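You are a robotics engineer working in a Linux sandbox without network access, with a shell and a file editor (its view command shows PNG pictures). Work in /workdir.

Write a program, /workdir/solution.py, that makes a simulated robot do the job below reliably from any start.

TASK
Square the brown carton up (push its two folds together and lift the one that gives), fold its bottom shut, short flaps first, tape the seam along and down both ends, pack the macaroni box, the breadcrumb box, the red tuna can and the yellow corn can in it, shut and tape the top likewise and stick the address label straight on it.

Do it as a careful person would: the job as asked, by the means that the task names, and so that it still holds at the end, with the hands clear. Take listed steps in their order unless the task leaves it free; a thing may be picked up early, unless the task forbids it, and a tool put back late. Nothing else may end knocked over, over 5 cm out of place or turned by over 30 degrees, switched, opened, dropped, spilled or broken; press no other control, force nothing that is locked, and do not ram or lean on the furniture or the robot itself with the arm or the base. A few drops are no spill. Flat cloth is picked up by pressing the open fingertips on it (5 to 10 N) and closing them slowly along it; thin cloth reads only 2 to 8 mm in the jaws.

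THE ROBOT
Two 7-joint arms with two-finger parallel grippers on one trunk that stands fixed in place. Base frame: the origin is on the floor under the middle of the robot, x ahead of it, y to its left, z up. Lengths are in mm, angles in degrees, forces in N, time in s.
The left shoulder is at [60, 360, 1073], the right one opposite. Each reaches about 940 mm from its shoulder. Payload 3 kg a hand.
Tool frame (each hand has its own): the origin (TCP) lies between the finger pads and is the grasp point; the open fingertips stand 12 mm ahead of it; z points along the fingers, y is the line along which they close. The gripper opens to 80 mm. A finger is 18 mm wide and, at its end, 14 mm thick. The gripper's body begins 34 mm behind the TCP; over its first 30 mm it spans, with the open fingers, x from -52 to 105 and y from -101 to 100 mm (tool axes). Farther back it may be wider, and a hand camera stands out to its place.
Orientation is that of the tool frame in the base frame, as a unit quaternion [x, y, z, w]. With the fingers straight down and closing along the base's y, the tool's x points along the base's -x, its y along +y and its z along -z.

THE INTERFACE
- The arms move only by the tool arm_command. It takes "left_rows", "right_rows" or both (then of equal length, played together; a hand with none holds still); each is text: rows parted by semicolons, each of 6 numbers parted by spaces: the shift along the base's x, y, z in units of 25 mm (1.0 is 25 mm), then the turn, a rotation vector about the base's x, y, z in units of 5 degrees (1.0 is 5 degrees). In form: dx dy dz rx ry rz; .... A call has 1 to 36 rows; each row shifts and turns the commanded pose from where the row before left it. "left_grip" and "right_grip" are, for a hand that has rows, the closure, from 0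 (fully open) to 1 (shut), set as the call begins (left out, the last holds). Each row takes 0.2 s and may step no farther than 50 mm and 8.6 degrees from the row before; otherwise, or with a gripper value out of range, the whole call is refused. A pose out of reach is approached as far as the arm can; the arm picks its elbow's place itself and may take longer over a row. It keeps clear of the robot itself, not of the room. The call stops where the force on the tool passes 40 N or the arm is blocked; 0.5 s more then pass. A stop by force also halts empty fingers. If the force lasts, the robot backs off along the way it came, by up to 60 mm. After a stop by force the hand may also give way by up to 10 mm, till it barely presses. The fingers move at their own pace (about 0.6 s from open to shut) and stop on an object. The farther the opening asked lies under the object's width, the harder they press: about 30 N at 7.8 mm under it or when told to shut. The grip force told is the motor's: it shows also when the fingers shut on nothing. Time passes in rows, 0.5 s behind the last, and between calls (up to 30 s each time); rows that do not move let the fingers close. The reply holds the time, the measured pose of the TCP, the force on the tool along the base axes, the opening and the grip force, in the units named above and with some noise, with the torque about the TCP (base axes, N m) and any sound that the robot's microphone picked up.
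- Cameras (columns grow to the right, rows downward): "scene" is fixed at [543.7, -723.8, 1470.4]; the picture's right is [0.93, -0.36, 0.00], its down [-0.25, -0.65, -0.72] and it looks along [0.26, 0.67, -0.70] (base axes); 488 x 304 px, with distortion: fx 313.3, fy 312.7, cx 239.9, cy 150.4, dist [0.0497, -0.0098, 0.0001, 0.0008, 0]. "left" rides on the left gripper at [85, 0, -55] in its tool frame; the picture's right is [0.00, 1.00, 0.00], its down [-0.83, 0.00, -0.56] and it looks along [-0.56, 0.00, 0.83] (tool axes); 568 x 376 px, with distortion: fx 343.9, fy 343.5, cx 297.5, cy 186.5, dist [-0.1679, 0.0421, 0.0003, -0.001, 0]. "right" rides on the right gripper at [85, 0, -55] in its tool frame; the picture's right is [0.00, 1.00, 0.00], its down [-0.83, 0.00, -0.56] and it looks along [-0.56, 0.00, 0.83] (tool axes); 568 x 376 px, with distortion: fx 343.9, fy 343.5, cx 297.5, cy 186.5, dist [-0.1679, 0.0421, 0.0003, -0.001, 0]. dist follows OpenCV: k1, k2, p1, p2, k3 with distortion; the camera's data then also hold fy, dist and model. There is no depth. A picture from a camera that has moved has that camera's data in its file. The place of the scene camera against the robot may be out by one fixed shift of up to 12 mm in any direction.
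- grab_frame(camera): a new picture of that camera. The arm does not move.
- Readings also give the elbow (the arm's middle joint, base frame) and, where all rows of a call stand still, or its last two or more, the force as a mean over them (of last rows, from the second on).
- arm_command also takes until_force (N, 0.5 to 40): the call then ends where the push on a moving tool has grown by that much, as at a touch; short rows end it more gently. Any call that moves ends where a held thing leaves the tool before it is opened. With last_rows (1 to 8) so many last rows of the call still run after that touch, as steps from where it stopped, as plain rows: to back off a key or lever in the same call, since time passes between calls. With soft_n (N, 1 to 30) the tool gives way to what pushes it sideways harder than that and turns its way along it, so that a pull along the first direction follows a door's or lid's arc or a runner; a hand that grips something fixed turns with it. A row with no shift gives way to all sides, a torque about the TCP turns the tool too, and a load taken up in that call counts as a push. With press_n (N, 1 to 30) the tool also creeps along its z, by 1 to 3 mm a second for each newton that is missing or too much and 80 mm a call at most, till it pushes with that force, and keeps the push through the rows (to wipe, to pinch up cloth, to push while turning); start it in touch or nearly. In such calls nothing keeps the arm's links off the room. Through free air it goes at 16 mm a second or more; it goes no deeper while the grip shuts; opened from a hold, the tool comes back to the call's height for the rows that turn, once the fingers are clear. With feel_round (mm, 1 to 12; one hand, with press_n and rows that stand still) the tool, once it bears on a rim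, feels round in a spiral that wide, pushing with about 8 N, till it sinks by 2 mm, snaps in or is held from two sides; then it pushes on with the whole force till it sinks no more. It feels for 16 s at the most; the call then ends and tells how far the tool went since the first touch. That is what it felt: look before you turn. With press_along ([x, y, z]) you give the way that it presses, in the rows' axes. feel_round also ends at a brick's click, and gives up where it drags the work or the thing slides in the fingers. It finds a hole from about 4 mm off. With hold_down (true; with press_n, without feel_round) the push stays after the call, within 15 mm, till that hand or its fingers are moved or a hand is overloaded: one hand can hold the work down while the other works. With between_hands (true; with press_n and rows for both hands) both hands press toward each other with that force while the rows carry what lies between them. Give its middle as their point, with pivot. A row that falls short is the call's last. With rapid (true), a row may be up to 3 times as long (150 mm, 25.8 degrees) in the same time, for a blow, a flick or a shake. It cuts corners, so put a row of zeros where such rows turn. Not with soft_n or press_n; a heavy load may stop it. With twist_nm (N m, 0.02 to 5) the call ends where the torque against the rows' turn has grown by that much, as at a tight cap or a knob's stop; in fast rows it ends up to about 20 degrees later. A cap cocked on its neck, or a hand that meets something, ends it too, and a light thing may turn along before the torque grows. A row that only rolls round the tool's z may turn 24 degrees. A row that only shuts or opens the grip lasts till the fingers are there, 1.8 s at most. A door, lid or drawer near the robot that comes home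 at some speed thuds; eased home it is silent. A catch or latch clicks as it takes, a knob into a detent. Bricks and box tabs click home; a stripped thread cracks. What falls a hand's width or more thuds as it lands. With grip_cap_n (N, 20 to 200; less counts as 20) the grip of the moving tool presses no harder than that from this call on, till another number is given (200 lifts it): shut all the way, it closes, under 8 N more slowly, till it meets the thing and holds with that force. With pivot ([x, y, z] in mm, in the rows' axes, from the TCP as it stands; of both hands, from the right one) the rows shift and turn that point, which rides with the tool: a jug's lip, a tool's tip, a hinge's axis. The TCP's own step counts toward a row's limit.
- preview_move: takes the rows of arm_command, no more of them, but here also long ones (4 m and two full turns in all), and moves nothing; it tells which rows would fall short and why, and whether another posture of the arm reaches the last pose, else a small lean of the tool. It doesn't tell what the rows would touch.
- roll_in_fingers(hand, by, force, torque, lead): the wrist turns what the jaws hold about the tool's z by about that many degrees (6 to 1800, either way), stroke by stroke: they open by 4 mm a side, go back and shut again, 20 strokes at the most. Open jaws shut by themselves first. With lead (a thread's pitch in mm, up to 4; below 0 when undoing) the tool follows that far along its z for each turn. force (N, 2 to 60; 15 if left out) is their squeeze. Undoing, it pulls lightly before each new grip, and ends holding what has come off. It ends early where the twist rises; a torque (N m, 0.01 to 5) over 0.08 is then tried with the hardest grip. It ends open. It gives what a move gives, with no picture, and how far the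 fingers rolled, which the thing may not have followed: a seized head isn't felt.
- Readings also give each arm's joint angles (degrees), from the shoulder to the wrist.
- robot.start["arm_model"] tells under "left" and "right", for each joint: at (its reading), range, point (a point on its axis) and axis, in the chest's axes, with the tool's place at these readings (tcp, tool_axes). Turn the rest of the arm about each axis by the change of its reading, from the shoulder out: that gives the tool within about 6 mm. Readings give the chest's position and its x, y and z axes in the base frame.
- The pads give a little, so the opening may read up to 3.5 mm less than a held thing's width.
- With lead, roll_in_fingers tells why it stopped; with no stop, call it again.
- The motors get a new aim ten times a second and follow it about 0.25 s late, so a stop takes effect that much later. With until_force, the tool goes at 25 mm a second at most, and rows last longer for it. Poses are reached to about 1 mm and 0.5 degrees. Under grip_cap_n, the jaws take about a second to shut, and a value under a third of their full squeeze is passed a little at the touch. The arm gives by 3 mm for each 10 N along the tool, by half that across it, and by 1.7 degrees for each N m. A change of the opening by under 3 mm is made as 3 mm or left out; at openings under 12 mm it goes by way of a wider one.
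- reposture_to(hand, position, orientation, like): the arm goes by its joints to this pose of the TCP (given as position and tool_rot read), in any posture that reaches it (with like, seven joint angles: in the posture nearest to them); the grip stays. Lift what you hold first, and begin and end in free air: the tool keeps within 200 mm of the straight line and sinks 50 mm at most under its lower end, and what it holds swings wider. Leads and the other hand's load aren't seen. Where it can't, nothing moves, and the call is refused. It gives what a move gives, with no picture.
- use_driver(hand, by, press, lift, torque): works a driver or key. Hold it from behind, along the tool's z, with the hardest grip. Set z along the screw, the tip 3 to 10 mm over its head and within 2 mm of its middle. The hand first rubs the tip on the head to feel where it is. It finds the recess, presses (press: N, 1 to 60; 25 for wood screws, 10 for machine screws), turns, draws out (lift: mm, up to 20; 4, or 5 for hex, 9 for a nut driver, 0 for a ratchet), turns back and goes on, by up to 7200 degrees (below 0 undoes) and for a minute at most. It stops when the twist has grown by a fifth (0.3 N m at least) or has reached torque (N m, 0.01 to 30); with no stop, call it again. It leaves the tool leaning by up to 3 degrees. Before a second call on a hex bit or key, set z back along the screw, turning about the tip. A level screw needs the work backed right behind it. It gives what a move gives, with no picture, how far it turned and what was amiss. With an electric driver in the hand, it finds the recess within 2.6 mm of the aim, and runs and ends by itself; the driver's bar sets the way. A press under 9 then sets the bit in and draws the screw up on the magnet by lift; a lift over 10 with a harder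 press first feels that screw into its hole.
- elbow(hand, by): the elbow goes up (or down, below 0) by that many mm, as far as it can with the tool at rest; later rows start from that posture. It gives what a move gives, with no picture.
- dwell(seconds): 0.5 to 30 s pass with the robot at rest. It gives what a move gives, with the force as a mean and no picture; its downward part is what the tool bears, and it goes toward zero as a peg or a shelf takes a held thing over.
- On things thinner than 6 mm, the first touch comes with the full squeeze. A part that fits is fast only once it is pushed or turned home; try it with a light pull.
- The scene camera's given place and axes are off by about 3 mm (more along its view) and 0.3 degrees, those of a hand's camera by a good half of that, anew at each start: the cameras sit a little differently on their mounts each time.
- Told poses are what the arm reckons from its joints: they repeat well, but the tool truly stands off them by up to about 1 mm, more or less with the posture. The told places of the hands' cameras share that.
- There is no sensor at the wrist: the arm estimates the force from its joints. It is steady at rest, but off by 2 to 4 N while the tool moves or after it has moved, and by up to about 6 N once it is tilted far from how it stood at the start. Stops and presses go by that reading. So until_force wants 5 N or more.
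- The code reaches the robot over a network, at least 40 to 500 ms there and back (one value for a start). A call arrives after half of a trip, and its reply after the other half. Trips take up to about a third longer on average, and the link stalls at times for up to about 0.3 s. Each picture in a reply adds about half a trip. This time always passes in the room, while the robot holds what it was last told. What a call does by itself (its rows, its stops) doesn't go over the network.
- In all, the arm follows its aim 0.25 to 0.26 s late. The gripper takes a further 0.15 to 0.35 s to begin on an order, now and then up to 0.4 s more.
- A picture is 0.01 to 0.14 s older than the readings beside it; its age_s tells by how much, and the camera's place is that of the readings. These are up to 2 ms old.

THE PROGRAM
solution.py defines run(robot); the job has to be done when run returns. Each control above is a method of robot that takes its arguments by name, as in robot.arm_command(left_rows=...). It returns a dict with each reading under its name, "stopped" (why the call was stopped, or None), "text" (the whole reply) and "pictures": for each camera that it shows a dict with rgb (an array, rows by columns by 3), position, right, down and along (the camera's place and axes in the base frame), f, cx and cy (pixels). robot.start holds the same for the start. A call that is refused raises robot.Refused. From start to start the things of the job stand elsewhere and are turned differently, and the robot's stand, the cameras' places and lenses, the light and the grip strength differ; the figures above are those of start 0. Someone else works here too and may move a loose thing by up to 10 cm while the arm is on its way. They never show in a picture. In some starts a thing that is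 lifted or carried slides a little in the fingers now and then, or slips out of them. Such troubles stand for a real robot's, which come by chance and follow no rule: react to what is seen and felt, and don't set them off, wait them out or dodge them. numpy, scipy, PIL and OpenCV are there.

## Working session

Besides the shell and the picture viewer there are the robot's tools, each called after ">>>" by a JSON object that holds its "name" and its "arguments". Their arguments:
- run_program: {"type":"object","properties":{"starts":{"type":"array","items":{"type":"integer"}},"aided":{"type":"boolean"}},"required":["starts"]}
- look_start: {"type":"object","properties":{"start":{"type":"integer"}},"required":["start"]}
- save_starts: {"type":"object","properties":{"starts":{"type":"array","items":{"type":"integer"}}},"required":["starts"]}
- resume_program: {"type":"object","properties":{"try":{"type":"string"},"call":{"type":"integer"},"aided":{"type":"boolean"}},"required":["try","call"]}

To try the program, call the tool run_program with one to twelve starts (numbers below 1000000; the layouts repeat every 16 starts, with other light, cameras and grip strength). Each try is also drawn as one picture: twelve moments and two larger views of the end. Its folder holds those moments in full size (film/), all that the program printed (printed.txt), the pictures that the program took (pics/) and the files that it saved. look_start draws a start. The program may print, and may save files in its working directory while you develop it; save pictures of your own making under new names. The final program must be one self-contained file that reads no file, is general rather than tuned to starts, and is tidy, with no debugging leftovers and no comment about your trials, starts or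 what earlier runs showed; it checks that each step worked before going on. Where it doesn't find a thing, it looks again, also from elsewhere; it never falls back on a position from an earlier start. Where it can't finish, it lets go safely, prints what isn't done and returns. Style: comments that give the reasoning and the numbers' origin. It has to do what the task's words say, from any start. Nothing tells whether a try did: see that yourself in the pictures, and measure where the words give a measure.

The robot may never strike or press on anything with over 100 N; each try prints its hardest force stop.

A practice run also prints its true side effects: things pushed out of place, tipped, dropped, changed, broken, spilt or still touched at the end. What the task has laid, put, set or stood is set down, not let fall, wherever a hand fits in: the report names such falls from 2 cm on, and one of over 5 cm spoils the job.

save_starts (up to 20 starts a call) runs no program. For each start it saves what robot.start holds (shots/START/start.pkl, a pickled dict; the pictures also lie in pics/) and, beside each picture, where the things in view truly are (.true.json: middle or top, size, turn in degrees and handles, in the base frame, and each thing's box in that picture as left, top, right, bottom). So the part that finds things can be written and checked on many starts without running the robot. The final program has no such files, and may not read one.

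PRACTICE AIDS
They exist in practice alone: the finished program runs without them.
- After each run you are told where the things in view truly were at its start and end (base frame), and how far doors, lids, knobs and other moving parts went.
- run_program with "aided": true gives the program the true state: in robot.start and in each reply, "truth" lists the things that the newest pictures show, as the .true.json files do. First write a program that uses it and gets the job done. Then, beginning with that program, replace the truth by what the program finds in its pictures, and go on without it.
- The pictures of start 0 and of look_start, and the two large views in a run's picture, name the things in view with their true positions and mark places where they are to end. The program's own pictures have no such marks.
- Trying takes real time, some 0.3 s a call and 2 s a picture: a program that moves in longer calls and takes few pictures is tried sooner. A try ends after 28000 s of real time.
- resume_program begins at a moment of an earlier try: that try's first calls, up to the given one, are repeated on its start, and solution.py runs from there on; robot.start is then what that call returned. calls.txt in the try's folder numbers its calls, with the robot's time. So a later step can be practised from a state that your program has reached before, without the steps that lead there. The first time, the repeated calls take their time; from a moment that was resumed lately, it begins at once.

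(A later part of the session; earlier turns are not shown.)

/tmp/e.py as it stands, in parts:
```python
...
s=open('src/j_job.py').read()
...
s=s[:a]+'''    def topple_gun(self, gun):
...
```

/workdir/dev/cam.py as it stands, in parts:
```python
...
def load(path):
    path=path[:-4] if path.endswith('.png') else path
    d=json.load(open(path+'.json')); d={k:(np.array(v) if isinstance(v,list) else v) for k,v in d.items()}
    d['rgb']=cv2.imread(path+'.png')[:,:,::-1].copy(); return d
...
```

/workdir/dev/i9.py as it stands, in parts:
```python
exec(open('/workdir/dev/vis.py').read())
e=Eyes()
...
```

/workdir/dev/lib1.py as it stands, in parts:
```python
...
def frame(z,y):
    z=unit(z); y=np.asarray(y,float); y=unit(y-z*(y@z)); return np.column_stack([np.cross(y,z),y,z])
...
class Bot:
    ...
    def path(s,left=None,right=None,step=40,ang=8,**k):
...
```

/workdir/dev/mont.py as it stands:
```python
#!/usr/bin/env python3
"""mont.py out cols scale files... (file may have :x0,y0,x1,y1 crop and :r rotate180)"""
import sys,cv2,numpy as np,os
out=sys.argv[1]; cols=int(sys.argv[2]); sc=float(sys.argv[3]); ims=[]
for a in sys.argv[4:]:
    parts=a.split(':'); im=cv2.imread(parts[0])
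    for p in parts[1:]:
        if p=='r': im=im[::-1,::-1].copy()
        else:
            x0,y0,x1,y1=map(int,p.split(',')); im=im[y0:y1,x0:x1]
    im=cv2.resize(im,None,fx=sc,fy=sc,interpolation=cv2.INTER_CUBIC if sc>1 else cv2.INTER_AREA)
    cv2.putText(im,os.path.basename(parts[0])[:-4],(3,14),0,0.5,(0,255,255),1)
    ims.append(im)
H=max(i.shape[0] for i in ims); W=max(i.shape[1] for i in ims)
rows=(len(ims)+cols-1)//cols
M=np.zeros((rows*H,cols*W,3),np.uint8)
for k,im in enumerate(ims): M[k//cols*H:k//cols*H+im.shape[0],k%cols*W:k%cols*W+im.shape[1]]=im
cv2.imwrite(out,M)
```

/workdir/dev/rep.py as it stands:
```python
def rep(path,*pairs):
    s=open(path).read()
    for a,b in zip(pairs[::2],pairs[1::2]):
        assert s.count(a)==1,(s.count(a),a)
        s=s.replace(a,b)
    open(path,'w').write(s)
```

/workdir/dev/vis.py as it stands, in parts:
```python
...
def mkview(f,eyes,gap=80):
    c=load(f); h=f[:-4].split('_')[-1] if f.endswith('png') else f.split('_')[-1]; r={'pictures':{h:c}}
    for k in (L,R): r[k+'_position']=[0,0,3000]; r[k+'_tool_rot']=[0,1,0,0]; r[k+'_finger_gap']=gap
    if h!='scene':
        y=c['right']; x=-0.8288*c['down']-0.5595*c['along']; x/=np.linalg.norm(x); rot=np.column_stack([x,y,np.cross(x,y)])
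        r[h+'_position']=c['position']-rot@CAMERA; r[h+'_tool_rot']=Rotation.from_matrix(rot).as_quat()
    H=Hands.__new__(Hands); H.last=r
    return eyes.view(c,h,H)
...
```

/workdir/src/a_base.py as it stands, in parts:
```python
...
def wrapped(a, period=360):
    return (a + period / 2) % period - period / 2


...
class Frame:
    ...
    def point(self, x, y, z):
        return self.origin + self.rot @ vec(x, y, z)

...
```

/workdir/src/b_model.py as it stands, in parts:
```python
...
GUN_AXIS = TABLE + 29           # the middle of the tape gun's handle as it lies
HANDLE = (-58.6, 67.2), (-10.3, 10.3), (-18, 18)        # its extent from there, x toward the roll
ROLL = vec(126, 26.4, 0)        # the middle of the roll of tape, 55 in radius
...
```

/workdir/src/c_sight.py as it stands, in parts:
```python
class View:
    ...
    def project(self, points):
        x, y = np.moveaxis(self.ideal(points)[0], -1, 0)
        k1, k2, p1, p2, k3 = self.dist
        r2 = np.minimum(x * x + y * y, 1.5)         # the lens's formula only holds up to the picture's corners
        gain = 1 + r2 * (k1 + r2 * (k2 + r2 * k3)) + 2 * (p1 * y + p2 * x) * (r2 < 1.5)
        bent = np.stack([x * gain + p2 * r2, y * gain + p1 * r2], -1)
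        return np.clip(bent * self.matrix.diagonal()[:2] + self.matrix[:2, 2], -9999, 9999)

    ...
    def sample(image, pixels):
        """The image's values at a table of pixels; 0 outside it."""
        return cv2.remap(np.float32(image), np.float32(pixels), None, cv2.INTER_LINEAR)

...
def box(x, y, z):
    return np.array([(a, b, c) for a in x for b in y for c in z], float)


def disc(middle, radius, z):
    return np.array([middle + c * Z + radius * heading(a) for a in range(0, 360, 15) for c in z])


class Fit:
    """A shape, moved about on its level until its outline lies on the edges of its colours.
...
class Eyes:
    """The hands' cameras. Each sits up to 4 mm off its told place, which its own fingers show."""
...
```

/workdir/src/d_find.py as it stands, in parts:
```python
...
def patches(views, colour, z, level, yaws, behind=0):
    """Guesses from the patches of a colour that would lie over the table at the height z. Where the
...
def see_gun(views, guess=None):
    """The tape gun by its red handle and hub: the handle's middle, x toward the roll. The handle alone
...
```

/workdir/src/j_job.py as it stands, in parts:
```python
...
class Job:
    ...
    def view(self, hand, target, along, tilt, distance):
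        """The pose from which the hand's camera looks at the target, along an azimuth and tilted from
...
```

View /tmp/m.png

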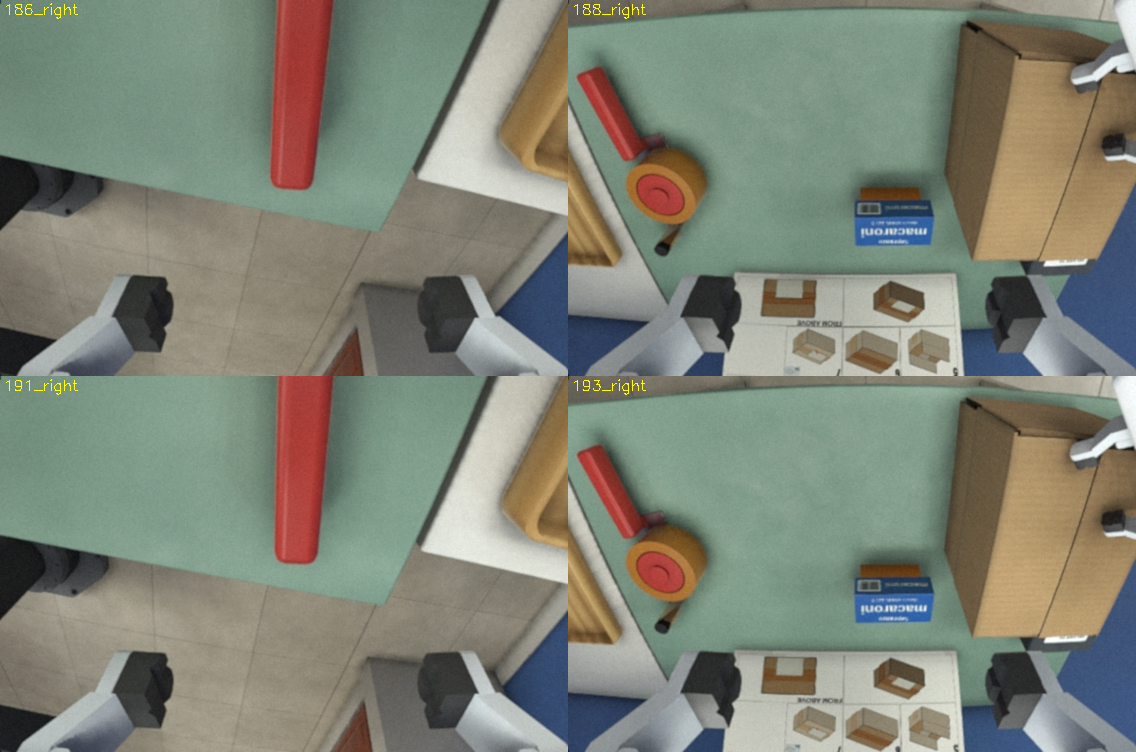

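```bash
cd /workdir; sed -n 1,215p src/c_sight.py; sed -n 1,125p src/d_find.py; sed -n '/def from_above/,/def close_in/p' src/j_job.py; cat dev/rep.py | head -60
```

```text
class View:
    """One picture: its camera, and which of its pixels have which colour."""

    def __init__(self, picture, tint, hands):
        """tint is the table's tones in this camera; hands are the (pose, gap) of those that may hide things."""
        self.position = np.array(picture['position'])
        self.axes = np.array([picture[axis] for axis in ('right', 'down', 'along')])
        self.matrix = np.array([[picture['f'], 0, picture['cx']], [0, picture['fy'], picture['cy']], [0, 0, 1]])
        self.dist = np.array(picture['dist'], float)
        self.rgb = picture['rgb'].astype(np.float32)
        self.open = np.ones(self.rgb.shape[:2], np.uint8)
        for (p, rot), gap in hands:
            for (x0, x1), (y0, y1), (d0, d1) in hand_parts(gap):
                part = box((x0 - 2, x1 + 2), (y0 - 3, y1 + 3), (6 - d1, 13 - d0)) @ rot.T + p
                if self.ideal(part)[1].min() > 20:
                    cv2.fillConvexPoly(self.open, cv2.convexHull(self.project(part).astype(np.int32)), 0)

        # Against white, the table has red and blue of -0.14 and -0.09; card has 0.24 and -0.30, the floor
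        # 0.09 and -0.10, tape 0.4 and -0.6. The limits lie between such neighbours.
        red, blue, light = self.tones(picture)
        dazzling = (self.rgb.max(2) > 245) & (np.hypot(red, blue) < 0.12)       # clipped, so without any tint
        red, blue = red - tint[0] - 0.14, blue - tint[1] - 0.09
        self.warmth = red - blue
        table = (red < -0.07) & (blue < 0.02) & (blue > -0.3)
        brown = (red > 0.12) & (blue < -0.2)
        self.masks = {'table': table, 'not table': ~table, 'brown': brown,
                      'metal': ~table & ~(brown & (red < 0.33) & (blue > -0.42)),
                      'blue': blue > 0.12, 'orange': (red > 0.33) & (blue < -0.75),
                      'red': (red > 0.4) & (blue > -0.3), 'yellow': (red > 0) & (red < 0.3) & (blue < -0.6),
                      'grey': (abs(self.warmth) < 0.25) & (light > tint[2] - 1),
                      'white': dazzling | (abs(red) < 0.07) & (abs(blue) < 0.12) & (light > tint[2] - 0.5)}
        for colour in ('blue', 'orange', 'white'):      # closed over the print on them
            self.masks[colour] = cv2.morphologyEx(np.uint8(self.masks[colour]), cv2.MORPH_CLOSE, np.ones((5, 5)))

    @staticmethod
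    def tones(picture):
        """Logarithms of red over green and of blue over green, which shade leaves alone, and of green."""
        r, g, b = np.log(cv2.GaussianBlur(picture['rgb'].astype(np.float32), (0, 0), 0.8) + 4).transpose(2, 0, 1)
        return r - g, b - g, g

    @staticmethod
    def tint(picture):
        """The table's tones: it is the least red of all that isn't blue."""
        red, blue, light = View.tones(picture)
        table = (blue < 0.12) & (blue - red < 0.25) & (light > np.median(light) - 0.7)
        table &= red < np.percentile(red[table], 8) + 0.05
        return [np.median(tone[table]) for tone in (red, blue, light)]

    def ideal(self, points):
        """Places in a picture without distortion, in focal lengths, and depths."""
        local = (points - self.position) @ self.axes.T
        return local[..., :2] / np.maximum(local[..., 2:], 1), local[..., 2]

    def project(self, points):
        x, y = np.moveaxis(self.ideal(points)[0], -1, 0)
        k1, k2, p1, p2, k3 = self.dist
        r2 = np.minimum(x * x + y * y, 1.5)         # the lens's formula only holds up to the picture's corners
        gain = 1 + r2 * (k1 + r2 * (k2 + r2 * k3)) + 2 * (p1 * y + p2 * x) * (r2 < 1.5)
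        bent = np.stack([x * gain + p2 * r2, y * gain + p1 * r2], -1)
        return np.clip(bent * self.matrix.diagonal()[:2] + self.matrix[:2, 2], -9999, 9999)

    def rays(self, pixels):
        ideal = cv2.undistortPoints(np.array([pixels], float), self.matrix, self.dist).reshape(-1, 2)
        return np.column_stack([ideal, np.ones(len(ideal))]) @ self.axes

    def on_level(self, pixel, z):
        ray = self.rays([pixel])[0]
        return self.position + ray * (z - self.position[2]) / min(ray[2], -0.01)

    @staticmethod
    def sample(image, pixels):
        """The image's values at a table of pixels; 0 outside it."""
        return cv2.remap(np.float32(image), np.float32(pixels), None, cv2.INTER_LINEAR)

    def finger(self, pose, side, gap):
        """Where an open finger's dark pad seems to meet its light back, and where its tip seems to end: y
        and z on the face that it turns to the camera, as if the fingers stood 80 mm apart."""
        def patch(ys, zs):
            points = np.stack(np.broadcast_arrays(9, side * (ys[:, None] + gap / 2 - 40), zs), -1)
            return np.log(self.sample(self.rgb, self.project(points @ pose[1].T + pose[0])) + 10)

        ys, zs = np.arange(43, 57, 0.1), np.arange(3, 16, 0.1)
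        light = patch(ys, np.arange(-1, 4, 0.3)).mean((1, 2))
        y = ys[3 + np.argmax(light[6:] - light[:-6])]
        colours = patch(y + np.arange(-6, 4, 0.3), zs)
        return y, zs[3 + np.argmax(np.median(np.linalg.norm(colours[:, 6:] - colours[:, :-6], axis=2), 0))]

    def spots(self, colour, z):
        """Where patches of a colour lie, if they are at this height; the largest first."""
        mask = cv2.morphologyEx(np.uint8(self.masks[colour]) & self.open, cv2.MORPH_OPEN, np.ones((2, 2)))
        _, _, stats, middles = cv2.connectedComponentsWithStats(mask)
        return [self.on_level(middles[i], z) for i in 1 + np.argsort(-stats[1:, 4]) if stats[i, 4] > 15]

    def silhouette(self, parts):
        """Points about 5 px apart on the outline of convex parts, as weights of the parts' corners, and
        the outline's outward normals there."""
        corners = np.vstack(parts)
        ideal, pick = np.float32(self.ideal(corners)[0] * self.matrix[0, 0]), np.eye(len(corners))
        weights, steps, first = [], [], 0
        covered = np.zeros(self.open.shape, np.uint8)
        for part in parts:
            hull = first + cv2.convexHull(ideal[first:first + len(part)], returnPoints=False)[:, 0]
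            ring = []
            for a, b in zip(hull, np.roll(hull, -1)):
                count = 1 + int(min(np.linalg.norm(ideal[b] - ideal[a]) / 5, 150))
                edge = [pick[a] + (pick[b] - pick[a]) * (i + 0.5) / count for i in range(count)]
                ring += [pick[a], *edge]
                weights += edge
                steps += [(pick[b] - pick[a]) / 100] * count
            cv2.fillPoly(covered, [np.int32(self.project(ring @ corners).round())], 1)
            first += len(part)
        weights = np.array(weights)
        pixels = self.project(weights @ corners)
        normals = (self.project((weights + steps) @ corners) - pixels)[:, ::-1] * (1, -1)
        normals /= np.linalg.norm(normals, axis=1, keepdims=True) + 1e-9
        keep = (self.sample(covered, [pixels + 3 * normals])[0] < 0.5) & (self.sample(self.open, [pixels])[0] > 0.9)
        return weights[keep], pixels[keep], normals[keep]

    def edges(self, colours, pixels, normals, reach):
        """For each point, how far along its normal the nearest end of one of these colours lies, whether
        there is one within reach, and whether the colour is there just inside the point."""
        offsets = np.arange(-reach - 3, reach + 4)
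        lines = pixels[:, None] + offsets[:, None] * normals[:, None]
        profiles = np.array([self.sample(self.masks[colour], lines) for colour in colours])
        windows = np.lib.stride_tricks.sliding_window_view
        steps = (windows(profiles, 7, -1) @ vec(1, 1, 1, 0, -1, -1, -1) / 3).max(0)
        steps *= windows(self.sample(self.open, lines), 7, -1).min(-1)
        best = (steps - 0.25 * abs(offsets[3:-3]) / reach).argmax(1)
        # A mask ends early or late in a blurred edge; the true one lies half way between the colours.
        across = offsets[3 + best][:, None] + np.arange(-3, 3.1, 0.5)
        shades = self.sample(self.rgb, pixels[:, None] + across[..., None] * normals[:, None])
        contrast = shades[:, :1] - shades[:, -1:]
        inner = ((shades - shades[:, -1:]) * contrast).sum(-1) / ((contrast ** 2).sum(-1) + 1)
        edge = across[:, 0] + 0.5 * inner.clip(0, 1).sum(1) - 0.25
        within = pixels[:, None] - np.arange(2, 6)[:, None] * normals[:, None]
        filled = np.max([self.sample(self.masks[colour], within) for colour in colours], (0, 2)) > 0.5
        return edge, steps[np.arange(len(best)), best] > 0.6, filled


def box(x, y, z):
    return np.array([(a, b, c) for a in x for b in y for c in z], float)


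def disc(middle, radius, z):
    return np.array([middle + c * Z + radius * heading(a) for a in range(0, 360, 15) for c in z])


class Fit:
    """A shape, moved about on its level until its outline lies on the edges of its colours.

    shape(*extras) gives convex parts in its own axes; extras are (expected value, spread).
    """

    def __init__(self, views, shape, colours, guess, extras=(), reaches=(24, 12, 6, 4)):
        self.views, self.shape, self.colours, self.z = views, shape, colours, guess.origin[2]
        expected, spreads = np.array([(guess.origin[0], 30), (guess.origin[1], 30), (guess.yaw, 20), *extras]).T
        self.values = expected
        for reach in reaches:
            matches = self.match(reach)
            for _ in range(3):
                # Gauss-Newton steps, in which far-off matches count for little.
                misses = self.misses(self.values, matches)
                slopes = np.array([self.misses(self.values + step, matches) - misses
                                   for step in 0.1 * np.eye(len(expected))]) / 0.1
                weighted = slopes / (1 + (4 * misses / reach) ** 2)
                self.values = self.values - np.linalg.solve(weighted @ slopes.T + np.diag(spreads ** -2),
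                                                            weighted @ misses + (self.values - expected) / spreads ** 2)
        self.match(2)
        self.frame, self.extras = self.place(self.values), self.values[3:]

    def place(self, values):
        return Frame((values[0], values[1], self.z), values[2])

    def parts(self, values):
        frame = self.place(values)
        return [part @ frame.rot.T + frame.origin for part in self.shape(*values[3:])]

    def match(self, reach):
        """Pair the outline with edges. Of the outline in view, the share edged has an edge near it, and
        the share filled has the colour inside it."""
        matches, counts = [], np.zeros(3)
        for view in self.views:
            weights, pixels, normals = view.silhouette(self.parts(self.values))
            if len(pixels):
                edge, found, filled = view.edges(self.colours, pixels, normals, reach)
                matches.append((view, weights[found], normals[found], (pixels + edge[:, None] * normals)[found]))
                counts += len(found), found.sum(), filled.sum()
        self.points = counts[0]
        self.edged, self.filled = counts[1:] / max(counts[0], 30)
        return matches

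    def misses(self, values, matches):
        corners = np.vstack(self.parts(values))
        return np.concatenate([[]] + [((view.project(weights @ corners) - goals) * normals).sum(1)
                                      for view, weights, normals, goals in matches])


class Eyes:
    """The hands' cameras. Each sits up to 4 mm off its told place, which its own fingers show."""

    def __init__(self):
        self.tints, self.fingers = {}, {L: [], R: []}

    def view(self, picture, camera, hands):
        hands = {h: (hands.pose(h), hands.gap(h)) for h in (L, R)}
        if camera not in self.tints:
            self.tints[camera] = View.tint(picture)
        view = View(picture, self.tints[camera], hands.values())
        if camera in hands:
            pose, gap = hands[camera]
            if gap > 78:
                self.fingers[camera].append([view.finger(pose, side, gap) for side in (1, -1)])
            (left, _), (right, _) = np.median(self.fingers[camera], 0)
            seen = vec(9, (left - right) / 2, np.median(np.array(self.fingers[camera])[..., 1]))
            # With the camera in its told place, the pads end at y = 49.4 and z = 9.9.
class NotSeen(Trouble):
    """The pictures don't show a thing, or not in the state that was expected."""


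def best_fit(what, views, shape, colours, guesses, extras=(), least=0.55):
    """The best Fit from these first guesses; one that leaves no doubt ends the search."""
    best = None
    for guess in guesses:
        fit = Fit(views, shape, colours, guess, extras)
        if fit.filled > 0.75 and fit.edged > (best.edged if best else least):
            best = fit
            if fit.edged > (1 + least) / 2:
                break
    if best is None:
        raise NotSeen('did not see ' + what)
    return best


def patches(views, colour, z, level, yaws, behind=0):
    """Guesses from the patches of a colour that would lie over the table at the height z. Where the
    colour is on a thing's side, its middle lies some way behind the patch."""
    for view in views:
        for spot in [spot for spot in view.spots(colour, z) if 450 < spot[0] < 1020 and abs(spot[1]) < 800][:6]:
            x, y, _ = spot + behind * heading(azimuth(spot - view.position))
            yield from (Frame((x, y, level), yaw) for yaw in yaws)


def around(guess):
    """The guess, then places up to 100 mm from it."""
    return [guess] + [guess.moved(*by * heading(a), yaw) for by, yaw in ((40, 0), (40, 20), (40, -20), (85, 0))
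                      for a in range(0, 360, 60)]


def see_table(views):
    """The x of the table's near edge and the y of its left edge."""
    xs, ys = np.arange(400, 950), np.arange(600, -500, -1)
    plan = np.stack(np.broadcast_arrays(xs[:, None], ys, TABLE), -1)

    def green(view):
        seen = view.sample(view.masks['table'] * view.open, view.project(plan)) > 0.5
        return cv2.morphologyEx(np.uint8(seen), cv2.MORPH_OPEN, np.ones((9, 9))) > 0

    # The camera that is farthest ahead sees least of the table's front, which has the same colour.
    near, left = (green(max(views, key=lambda view: view.position[axis])) for axis in (0, 1))
    if min(near.mean(), left.mean()) < 0.03:
        raise NotSeen('did not see the table')
    # Things hide parts of the edges, so the outer quarter of the readings counts.
    return np.percentile(xs[near.argmax(0)[near.any(0)]], 25), np.percentile(ys[left.argmax(1)[left.any(1)]], 75)


def see_flat(views, guess=None):
    """The middle of the flat carton, y toward its left fold. Each layer has one long and one short wall."""
    wall, reach, fold = WALL / 2, WALL / 2 + FLAP, (LENGTH + WIDTH) / 2
    parts = [box((-reach, reach), (-32, fold - 3), (0, CARD)), box((-reach, reach), (3 - fold, 32), (8.5, 12)),
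             box((CARD - reach, reach - CARD), (3 - fold, fold - 3), (3, 8)), box((-wall, wall), (-fold, fold), (3, 8))]
    guesses = chain([guess] if guess else [], patches(views, 'brown', TABLE + 10, TABLE, (0, -20, 20)),
                    around(guess) if guess else [])
    return best_fit('the flat carton', views, lambda: parts, ['brown'], guesses).frame


def see_goods(views, name, guess=None):
    length, width, height = SIZES[name]
    if name in CANS:
        part, colours, yaws, behind = disc(vec(0, 0, 0), width / 2, (0, height)), ['metal'], [0], 0.4 * width
    else:
        part = box((-length / 2, length / 2), (-width / 2, width / 2), (0, height))
        colours, yaws, behind = [COLOURS[name], 'not table'], [0, 90, 45, 135], 0     # glare can wash its colour out
    # It may be hidden in some of the pictures; then the others have to do, one by one.
    for some in [views] + [[view] for view in views if len(views) > 1]:
        guesses = patches(some, COLOURS[name], TABLE + height / 2, TABLE, yaws, behind)
        if guess:
            guesses = chain([guess], (spot for spot in guesses if np.linalg.norm(spot.origin - guess.origin) < 160))
        with suppress(NotSeen):
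            return Block(best_fit(name, some, lambda: [part], colours, guesses).frame, SIZES[name], name in CANS)
    raise NotSeen('did not see the ' + name)


def see_gun(views, guess=None):
    """The tape gun by its red handle and hub: the handle's middle, x toward the roll. The handle alone
    would fit either way round, so a gun that has been seen before is only looked for about that way."""
    def shape(hub):
        return [box(*HANDLE), disc(ROLL, hub, (27.5, 28.5))]

    yaws = guess.yaw + np.array([0, -30, 30]) if guess else range(0, 360, 30)
    guesses = chain([guess] if guess else [], patches(views, 'red', GUN_AXIS + 10, GUN_AXIS, yaws))
    return best_fit('the tape gun', views, shape, ['red'], guesses, [(36.5, 1)], least=0.7).frame


def see_fallen_gun(views, near_edge):
    """The tape gun however it lies: its handle's middle, with the gun's pitch and its roll about the handle.
    The red handle is found first; then the whole outline tells which way round the rest lies. The heavy roll
    can't hang over the table's edge."""
    plate = np.array([(x, y, z) for x, y in ((48, -15), (48, 32), (150, 32), (240, -27), (240, -42)) for z in (-29, -27)])
    parts = [box(*HANDLE), disc(ROLL, 55, (-24, 24)), disc(ROLLER, 12, (-25, 25)), plate]

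    def posed(parts):
        return lambda rise, pitch, roll: [part @ (turn(Y, pitch) @ turn(X, roll)).T + rise * Z for part in parts]

    if len(views) < 2:
        raise NotSeen('one picture does not show how high the tape gun lies')
    guesses = patches(views, 'red', GUN_AXIS + 20, GUN_AXIS, range(0, 180, 30))
    handle = best_fit('the tape gun', views, posed([box((-58, 58), (-13, 13), (-13, 13))]), ['red'], guesses,
                      [(10, 20), (0, 10), (0, 20)]).frame
    ways = [way for way in (handle, handle.moved(0, 0, 0, 180)) if way.point(ROLL[0], 0, 0)[0] > near_edge]
    fit = max((Fit(views, posed(parts), ['red', 'not table'], way, [(10, 20), (0, 10), (roll, 10)])
               for way in ways for roll in (0, 90, 180, -90)), key=lambda fit: fit.edged * fit.filled, default=None)
    if not fit or fit.edged * fit.filled < 0.4:
        raise NotSeen('did not see how the tape gun lies')
    gun = fit.frame.moved(0, 0, fit.extras[0])
    gun.pitch, gun.roll = fit.extras[1], wrapped(fit.extras[2])
    gun.axes = gun.rot @ turn(Y, gun.pitch) @ turn(X, gun.roll)
    return gun


def see_label(views, guess=None):
    """The middle of the label's near end, x along it."""
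    length, width = LABEL
    level = guess.origin[2] if guess else FEEDER_TOP
    guesses = chain([guess] if guess else [],
                    (middle.moved(-length / 2, 0, 0) for middle in patches(views, 'white', level, level, (0, -25, 25))))
    return best_fit('the label', views, lambda: [box((-1, length), (-width / 2, width / 2), (0, 0.1))], ['white'],
                    guesses, least=0.7).frame


def see_tube(views, guess):
    def from_above(self, see, *known, which=(L, R)):
        """What see makes of pictures from high over the table, taken from more places until it is sure."""
        views = []
        places = [{L: (500, 90), R: (590, -380)}, {L: (620, 0), R: (500, -520)}, {L: (560, 280), R: (650, -430)}]
        for place in places:
            self.hands.travel({h: (vec(*place[h], 1130), leaning(180)) for h in which}, self.safe_height(),
                              gaps={h: 80 for h in which})
            views += [self.look(h) for h in which]
            try:
                return see(views, *known)
            except NotSeen:
                if place is places[-1]:
                    raise

    def close_in(self, hand, see, known, hover):
def rep(path,*pairs):
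    s=open(path).read()
    for a,b in zip(pairs[::2],pairs[1::2]):
        assert s.count(a)==1,(s.count(a),a)
        s=s.replace(a,b)
    open(path,'w').write(s)
```

```bash
cd /workdir; P=runs/094_start308/pics; ls $P/*.png | head -14 | xargs -n1 basename | tr '\n' ' '; echo; ls dev; sed -n 215,230p src/c_sight.py; grep -n "see_gun\|take_stock" src/*.py; cat $P/003_right.json | head -c 900; F=$(ls $P/*_right.png | sed -n 2,3p); python3 dev/mont.py /tmp/m.png 2 1.0 $F
```

```text
000_left.png 000_right.png 000_scene.png 002_left.png 003_right.png 006_left.png 019_left.png 020_right.png 022_left.png 035_left.png 036_right.png 039_left.png 040_right.png 042_left.png 
align.py
b
cam.py
d
dry.py
dry2.py
e1.py
e10.py
e2.py
e3.py
e4.py
e5.py
e6.py
e7.py
e8.py
e9.py
ends.py
f1.py
f2.py
f3.py
f4.py
f5.py
f6.py
f7.py
f8.py
final
g
g1.py
g2.py
g3.py
g4.py
g5.py
g6.py
g7.py
g8.py
h1.py
h2.py
h3.py
h4.py
h5.py
h6.py
h7.py
hooks.py
i1.py
i2.py
i3.py
i4.py
i5.py
i6.py
i7.py
i8.py
i9.py
j1.py
j2.py
j3.py
j4.py
j5.py
j6.py
k1.py
k2.py
k3.py
k4.py
k5.py
k6.py
kin.py
last
lay.py
lib0.py
lib1.py
m1.py
m2.py
m3.py
m4.py
m5.py
mont.py
p.py
pf.py
pn
qs.py
rep.py
s
stubs.py
sum
t
tab.py
top
vis.py
            # With the camera in its told place, the pads end at y = 49.4 and z = 9.9.
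            view.position += pose[1] @ (vec(9, 0, 9.9) - CAMERA - 2 * 49.4 / (left + right) * (seen - CAMERA))
        return view
src/d_find.py:78:def see_gun(views, guess=None):
src/j_job.py:106:    def take_stock(self, views):
src/j_job.py:115:        self.gun, self.label = see_gun(views, self.gun), see_label(views, self.label)
src/j_job.py:315:        self.from_above(self.take_stock)
src/j_job.py:338:            self.from_above(self.take_stock)
src/j_job.py:683:        self.gun = self.close_in(R, see_gun, self.gun or self.find_gun(), lambda gun: on_handle(gun, 100, 0))
{"position": [504.1, -379.8, 1183.9], "right": [-0.0003, 1.0, 0.0005], "down": [0.8274, -0.0001, 0.5617], "along": [0.5617, 0.0006, -0.8274], "f": 343.9, "cx": 297.5, "cy": 186.5, "fy": 343.5, "dist": [-0.1679, 0.0421, 0.0003, -0.001, 0], "model": "radial", "age_s": 0.02}
```

View /tmp/m.png

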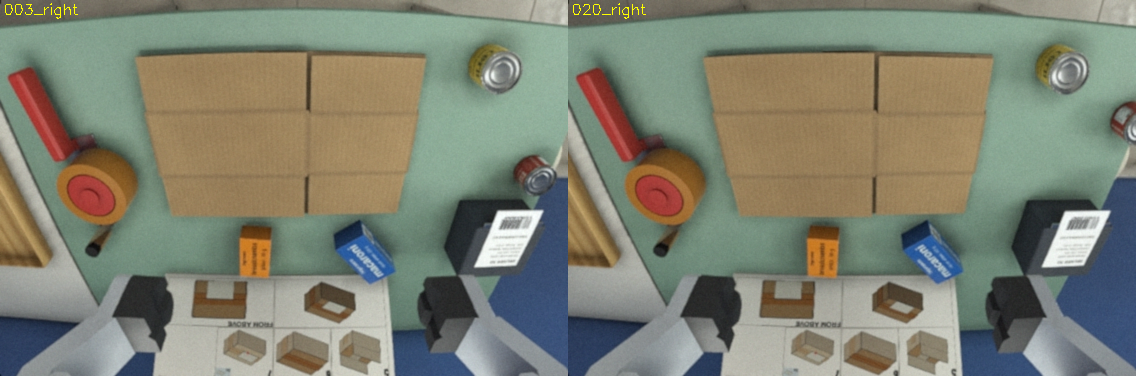

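```bash
cd /workdir; cat dev/vis.py | head -50; grep -n "^HANDLE\|^ROLL\|^GUN_AXIS\|^ROLLER\|^CAMERA" -A1 src/*.py; sed -n 305,345p src/j_job.py
```

```text
import sys,glob,json,pickle,os,time
os.chdir('/workdir'); sys.path.insert(0,'dev')
exec(''.join(open(f).read()+'\n' for f in sorted(glob.glob('src/[a-y]*.py'))))
from cam import load
np.set_printoptions(precision=1,suppress=True,linewidth=200)
def mkview(f,eyes,gap=80):
    c=load(f); h=f[:-4].split('_')[-1] if f.endswith('png') else f.split('_')[-1]; r={'pictures':{h:c}}
    for k in (L,R): r[k+'_position']=[0,0,3000]; r[k+'_tool_rot']=[0,1,0,0]; r[k+'_finger_gap']=gap
    if h!='scene':
        y=c['right']; x=-0.8288*c['down']-0.5595*c['along']; x/=np.linalg.norm(x); rot=np.column_stack([x,y,np.cross(x,y)])
        r[h+'_position']=c['position']-rot@CAMERA; r[h+'_tool_rot']=Rotation.from_matrix(rot).as_quat()
    H=Hands.__new__(Hands); H.last=r
    return eyes.view(c,h,H)
def draw(v,fits,scale=1,crop=False):
    im=np.ascontiguousarray(np.uint8(v.rgb[:,:,::-1])); im[v.open==0]=im[v.open==0]//2+[60,0,60]
    im=cv2.resize(im,None,fx=scale,fy=scale,interpolation=cv2.INTER_CUBIC); allp=[]
    for f in fits:
        w,p,n=v.silhouette(f.parts(f.values))
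        if not len(p): continue
        e,ok,fl=v.edges(f.colours,p,n,2); allp.append(p)
        for q,o in zip(p,ok): cv2.circle(im,tuple(int(t) for t in (q+0.5)*scale),1,(255,255,0) if o else (0,0,255),-1)
    return im
def sheet(ims,cols,out='/tmp/m.png'):
    H=max(i.shape[0] for i in ims); W=max(i.shape[1] for i in ims); M=np.zeros((-(-len(ims)//cols)*H,cols*W,3),np.uint8)
    for k,im in enumerate(ims): M[k//cols*H:k//cols*H+im.shape[0],k%cols*W:k%cols*W+im.shape[1]]=im
    cv2.imwrite(out,M)
def shot(s):
    T={}
    for f in glob.glob(f'shots/{s}/pics/*.true.json'):
        d=json.load(open(f)); d=d if isinstance(d,list) else d.get('things',d)
        for t in d: T[t['name']]=t
    e=Eyes(); return [mkview(f'shots/{s}/pics/000_{h}.png',e) for h in (L,R)],T
src/a_base.py:11:CAMERA = np.array([85, 0, -55.0])       # in the tool's axes
src/a_base.py-12-SHOULDER = {h: np.array([60, 360 * SIDE[h], 1073.0]) for h in (L, R)}
--
src/b_model.py:10:GUN_AXIS = TABLE + 29           # the middle of the tape gun's handle as it lies
src/b_model.py:11:HANDLE = (-58.6, 67.2), (-10.3, 10.3), (-18, 18)        # its extent from there, x toward the roll
src/b_model.py:12:ROLL = vec(126, 26.4, 0)        # the middle of the roll of tape, 55 in radius
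src/b_model.py:13:ROLLER = vec(236, -34, 0)       # and of the roller that presses the tape on, 12 in radius
src/b_model.py-14-
            self.things[name] = goal
            if thing.cylinder and any(np.allclose(spot.origin, goal.origin) for spot in spots):
                self.set_out[name] = goal
            hands.move(hand, on_top(*touch, by, 20), backed(on_top(*touch, by, 20), 70), step=25)
            hands.grip(hand, 80)
            self.still_there(hand, name)

    def make_room(self):
        """Bring the flat carton to where both hands reach all round it, and the goods to where they can
        still be taken once the carton stands in front of them. A fresh look decides each move."""
        self.from_above(self.take_stock)
        if not self.work:
            self.choose_places()
        # Behind the right end of the flat carton there is room for one box only, so they are stacked.
        stack = [self.work.moved(160, y, 0, 90) for y in (-145, -155, -165)]
        for _ in range(14):
            can = self.can_to_move()
            beside = [self.things[name] for name in BOXES if self.things[name].origin[0] < stack[0].origin[0] - 10]
            left = min([self.fold.origin[1]] + [thing.outline()[:, 1].min() - 10 for thing in beside
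                                                if thing.origin[1] > self.flat.origin[1]])
            goal = Frame((self.work.origin[0], left - 185, TABLE))
            lower, upper = (self.things[name] for name in BOXES)
            with self.attempt():
                if can:
                    self.shift_goods(L, *can)
                elif np.linalg.norm(self.flat.origin - goal.origin) > 6 or abs(self.flat.yaw) > 2.5:
                    self.slide_flat(goal)
                elif np.linalg.norm(lower.origin - stack[1].origin) > 20:
                    self.shift_goods(R, BREADCRUMBS, stack)
                elif upper.origin[2] < TABLE + 10:
                    self.shift_goods(R, MACARONI, [lower.moved(0, 0, lower.size[2])])
                else:
                    return
            self.from_above(self.take_stock)
        raise Trouble('the things would not stay in their places')

    def choose_places(self):
        """The carton stays as far right as it lies, away from the feeder, with its flaps ending just over the
        table's edge, where a hand can get low."""
        x, roll = self.near_edge + 120, self.things['tape roll'].outline()[:, 1].max()
        fold = max(self.flat.origin[1] + 185, -160)         # the left hand reaches no farther
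```

```bash
cd /workdir; cat > /tmp/g.py <<'E'
import sys; sys.path.insert(0,'/workdir/dev')
exec(open('/workdir/dev/vis.py').read())
P='runs/094_start308/pics/'
e=Eyes(); g=None
fs=sorted(glob.glob(P+'*.png'))
for l,r in (('002','003'),('019','020'),('035','036'),('039','040')):
    vs=[mkview(P+l+'_left.png',e),mkview(P+r+'_right.png',e)]
    try:
        g=see_gun(vs,g); print(l,g.origin,g.yaw)
    except NotSeen as x: print(x)
    if l=='002':
        def shape(hub): return [box(*HANDLE), disc(ROLL, hub, (27.5, 28.5))]
        for gu in list(patches(vs,'red',GUN_AXIS+10,GUN_AXIS,range(0,360,30)))[:60]:
            f=Fit(vs,shape,['red'],gu,[(36.5,1)])
            if f.filled>.5: print('  ',gu.origin,gu.yaw,'->',f.frame.origin,round(f.frame.yaw,1),round(f.edged,2),round(f.filled,2),f.points)
E
python3 /tmp/g.py
```

```text
002 [ 657.  -727.8  779. ] 371.4242418482103
   [ 658.5 -715.7  779. ] 0 -> [ 655.5 -724.3  779. ] 9.7 0.83 0.98 116.0
   [ 658.5 -715.7  779. ] 30 -> [ 655.7 -724.3  779. ] 9.7 0.83 0.98 116.0
   [ 658.5 -715.7  779. ] 60 -> [ 655.5 -724.3  779. ] 9.7 0.83 0.98 116.0
   [ 658.5 -715.7  779. ] 120 -> [ 649.4 -727.3  779. ] 186.2 0.54 0.72 67.0
   [ 658.5 -715.7  779. ] 150 -> [ 663.4 -722.9  779. ] 190.0 0.68 0.97 66.0
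   [ 658.5 -715.7  779. ] 180 -> [ 663.5 -724.3  779. ] 192.6 0.83 0.97 66.0
   [ 658.5 -715.7  779. ] 210 -> [ 663.3 -723.1  779. ] 190.5 0.68 0.98 66.0
   [ 658.5 -715.7  779. ] 240 -> [ 663.3 -723.   779. ] 190.4 0.68 0.97 66.0
   [ 658.5 -715.7  779. ] 270 -> [ 663.5 -724.7  779. ] 196.6 0.76 0.91 67.0
   [ 658.5 -715.7  779. ] 300 -> [ 657.  -727.8  779. ] 371.4 0.98 0.99 116.0
   [ 658.5 -715.7  779. ] 330 -> [ 655.6 -724.3  779. ] 369.7 0.83 0.98 116.0
   [ 789.3 -689.4  779. ] 150 -> [ 782.  -690.3  779. ] 167.7 0.19 0.53 99.0
   [ 789.3 -689.4  779. ] 180 -> [ 783.7 -693.5  779. ] 173.2 0.24 0.62 97.0
019 [ 655.5 -724.7  779. ] 369.7287314403629
035 [ 655.5 -724.9  779. ] 369.6416421238495
039 [ 655.3 -727.4  779. ] 369.8726323607663
```

```bash
cd /workdir; python3 - <<'E'
import sys; sys.path.insert(0,'dev')
from rep import rep
rep('src/d_find.py',
'''def best_fit(what, views, shape, colours, guesses, extras=(), least=0.55):
    """The best Fit from these first guesses; one that leaves no doubt ends the search."""''',
'''def best_fit(what, views, shape, colours, guesses, extras=(), least=0.55, holds=lambda frame: True):
    """The best Fit from these first guesses for whose place holds is true; one that leaves no doubt ends the search."""''',
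'''        if fit.filled > 0.75 and fit.edged > (best.edged if best else least):''',
'''        if fit.filled > 0.75 and fit.edged > (best.edged if best else least) and holds(fit.frame):''',
'''    would fit either way round, so a gun that has been seen before is only looked for about that way."""
    def shape(hub):
        return [box(*HANDLE), disc(ROLL, hub, (27.5, 28.5))]

    yaws = guess.yaw + np.array([0, -30, 30]) if guess else range(0, 360, 30)
    guesses = chain([guess] if guess else [], patches(views, 'red', GUN_AXIS + 10, GUN_AXIS, yaws))
    return best_fit('the tape gun', views, shape, ['red'], guesses, [(36.5, 1)], least=0.7).frame
''',
'''    would fit either way round, so the hub has to show too."""
    def shape(hub):
        return [box(*HANDLE), disc(ROLL, hub, (27.5, 28.5))]

    def shows_hub(gun):
        ring = disc(gun.point(*ROLL), 25, [28])
        return any(view.sample(view.masks['red'], [view.project(ring)]).mean() > 0.4 for view in views)

    guesses = chain([guess] if guess else [], patches(views, 'red', GUN_AXIS + 10, GUN_AXIS, range(0, 360, 30)))
    return best_fit('the tape gun', views, shape, ['red'], guesses, [(36.5, 1)], 0.7, shows_hub).frame
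''')
E
cat > /tmp/g2.py <<'E'
import sys; sys.path.insert(0,'/workdir/dev')
exec(open('/workdir/dev/vis.py').read())
from multiprocessing import Pool
def meta(f): return json.load(open(f[:-4]+'.json'))
def hubshare(views,gun):
    ring = disc(gun.point(*ROLL), 25, [28])
    return max(view.sample(view.masks['red'], [view.project(ring)]).mean() for view in views)
def one(d):
    e=Eyes(); out=[]; g=None
    for h in (L,R): mkview(d+'/pics/000_%s.png'%h,e)
    fs=sorted(glob.glob(d+'/pics/*_right.png'))[1:]
    for f in fs:
        m=meta(f); p=m['position']
        over=abs(p[0]-505)<4 and abs(p[1]+380)<4 and abs(p[2]-1185)<5
        close=abs(p[2]-934)<8 and p[1]<-370 and g is not None and abs(p[1]-g.origin[1])<90
        if not(over or close): continue
        v=[mkview(f,e)]; t=time.time()
        try:
            g2=see_gun(v,g)
            if g is None or close: out.append('%s %.0f,%.0f,%.0f h%.2f %.1fs'%('C' if close else 'O',*g2.origin[:2],wrapped(g2.yaw),hubshare(v,g2),time.time()-t))
            elif hubshare(v,g2)<0.9: out.append('o h%.2f'%hubshare(v,g2))
            g=g2
        except NotSeen: out.append('%s NOT %s'%('C' if close else 'O',os.path.basename(f)[:3]))
    return d[5:]+' '+' | '.join(out)
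ds=sorted(glob.glob('runs/094_*')+glob.glob('runs/093_*')+glob.glob('runs/081_*'))
with Pool(4) as p:
    for r in p.imap(one,ds): print(r[:230])
E
nproc; python3 /tmp/g2.py
```

```text
2
081_start200 O 718,-398,6 h1.00 0.1s | C 717,-397,5 h1.00 0.1s | C 725,-396,5 h1.00 0.1s
081_start201 O 657,-585,11 h1.00 0.1s | C 656,-588,11 h1.00 0.1s | C 660,-587,11 h1.00 0.1s
081_start202 O 658,-580,10 h1.00 0.1s | C 657,-581,10 h1.00 0.1s | C 662,-579,10 h1.00 0.1s
081_start203 O 658,-529,10 h1.00 0.1s | C 656,-530,10 h1.00 0.0s | C 659,-529,10 h1.00 0.0s
081_start204 O 695,-681,8 h1.00 0.0s | C 697,-685,8 h1.00 0.1s | C 698,-686,8 h1.00 0.1s
081_start205 O 654,-548,9 h1.00 0.1s | C 652,-549,9 h1.00 0.1s | C 659,-548,9 h1.00 0.1s
081_start206 O 658,-624,10 h1.00 0.1s | C 657,-628,10 h1.00 0.1s | C 660,-627,10 h1.00 0.1s
081_start207 O 703,-635,11 h1.00 0.0s | C 704,-638,11 h1.00 0.1s | C 706,-638,11 h1.00 0.1s
081_start208 O 683,-508,15 h1.00 0.1s | C 682,-510,14 h1.00 0.0s | C 687,-511,15 h1.00 0.0s
081_start209 O 658,-678,11 h1.00 0.4s | C 656,-679,10 h1.00 0.1s | C 661,-679,10 h1.00 0.1s
081_start210 O 689,-525,14 h1.00 0.1s | C 688,-526,14 h1.00 0.1s | C 688,-565,16 h1.00 0.1s | C 689,-525,13 h1.00 0.1s | C 703,-436,17 h1.00 0.1s
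081_start211 O 658,-431,10 h1.00 0.0s | C 657,-431,10 h1.00 0.1s | C 657,-427,15 h1.00 0.1s | C 663,-431,10 h1.00 0.1s
093_start1 O 659,-677,11 h1.00 0.3s | C 659,-677,10 h1.00 0.0s | C 661,-677,10 h1.00 0.1s
093_start107 O 659,-529,10 h1.00 0.1s | C 657,-531,10 h1.00 0.1s | C 661,-531,10 h1.00 0.1s
093_start113 O 657,-677,9 h1.00 0.1s | C 657,-680,9 h1.00 0.1s | C 671,-678,9 h1.00 0.1s | C 672,-678,9 h1.00 0.1s
093_start115 O 655,-428,10 h1.00 0.1s | C 655,-428,10 h1.00 0.1s | C 661,-427,9 h1.00 0.1s
093_start122 O 658,-578,10 h1.00 0.0s | C 658,-579,10 h1.00 0.1s | C 661,-578,10 h1.00 0.1s | C 666,-596,23 h1.00 0.1s | C 660,-579,11 h1.00 0.1s
093_start124 O 694,-677,8 h1.00 0.1s | C 694,-681,8 h1.00 0.0s | C 715,-585,15 h1.00 0.1s | C 707,-583,18 h1.00 0.1s
093_start201 O 657,-585,11 h1.00 0.0s | C 657,-588,11 h1.00 0.1s | C 662,-587,11 h1.00 0.1s
093_start205 O 654,-548,9 h1.00 0.1s | C 653,-548,9 h1.00 0.1s | C 659,-548,9 h1.00 0.1s
093_start206 O 658,-624,10 h1.00 0.1s | C 657,-628,10 h1.00 0.1s | C 660,-628,10 h1.00 0.1s
093_start21 O 653,-627,10 h1.00 0.1s | C 653,-630,10 h1.00 0.1s | C 661,-629,9 h1.00 0.1s
093_start210 O 689,-525,14 h1.00 0.1s | C 688,-526,14 h1.00 0.1s | C 768,-509,30 h1.00 0.1s | C 691,-525,13 h1.00 0.1s
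093_start211 O 658,-431,10 h1.00 0.1s | C 657,-431,10 h1.00 0.0s | C 662,-430,10 h1.00 0.1s
094_start300 O 693,-679,8 h1.00 0.1s | C 694,-682,8 h1.00 0.1s | C 696,-682,8 h1.00 0.1s
094_start301 O 651,-547,9 h1.00 0.1s | C 650,-550,9 h1.00 0.1s | C 654,-548,8 h1.00 0.1s
094_start302 O 660,-626,10 h1.00 0.1s | C 659,-630,10 h1.00 0.1s | C 666,-629,10 h1.00 0.1s
094_start303 O 705,-639,11 h1.00 0.1s | C 702,-641,11 h1.00 0.1s | C 708,-641,11 h1.00 0.1s
094_start304 O 686,-506,15 h1.00 0.1s | C 685,-508,14 h1.00 0.1s | C 690,-506,14 h1.00 0.1s
094_start305 O 658,-677,12 h1.00 0.2s | C 659,-679,10 h1.00 0.1s | C 662,-679,10 h1.00 0.1s
094_start306 O 689,-521,14 h1.00 0.1s | C 689,-523,14 h1.00 0.1s | C 693,-521,14 h1.00 0.1s | C 726,-418,25 h1.00 0.1s | C 710,-421,36 h1.00 0.1s
094_start307 O 659,-429,10 h1.00 0.1s | C 657,-430,10 h1.00 0.1s | C 665,-429,10 h1.00 0.1s
094_start308 O 657,-728,11 h1.00 0.8s | C NOT 186 | C NOT 191 | C NOT 195 | C NOT 200
094_start309 O 660,-628,10 h1.00 0.1s | C 657,-629,10 h1.00 0.1s | C 634,-544,5 h1.00 0.1s | C 661,-630,10 h1.00 0.2s
094_start310 O 668,-531,13 h1.00 0.1s | C 667,-533,13 h1.00 0.1s | C 670,-533,13 h1.00 0.1s
094_start311 O 667,-675,18 h1.00 0.2s | C 665,-675,16 h1.00 0.0s | C 671,-674,16 h1.00 0.0s | C 671,-446,14 h1.00 0.1s
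```

```bash
cd /workdir; mv runs/094_start308 /tmp/094_start308; python3 dev/ends.py 94; mv /tmp/094_start308 runs/
```

```text
(no output)
```

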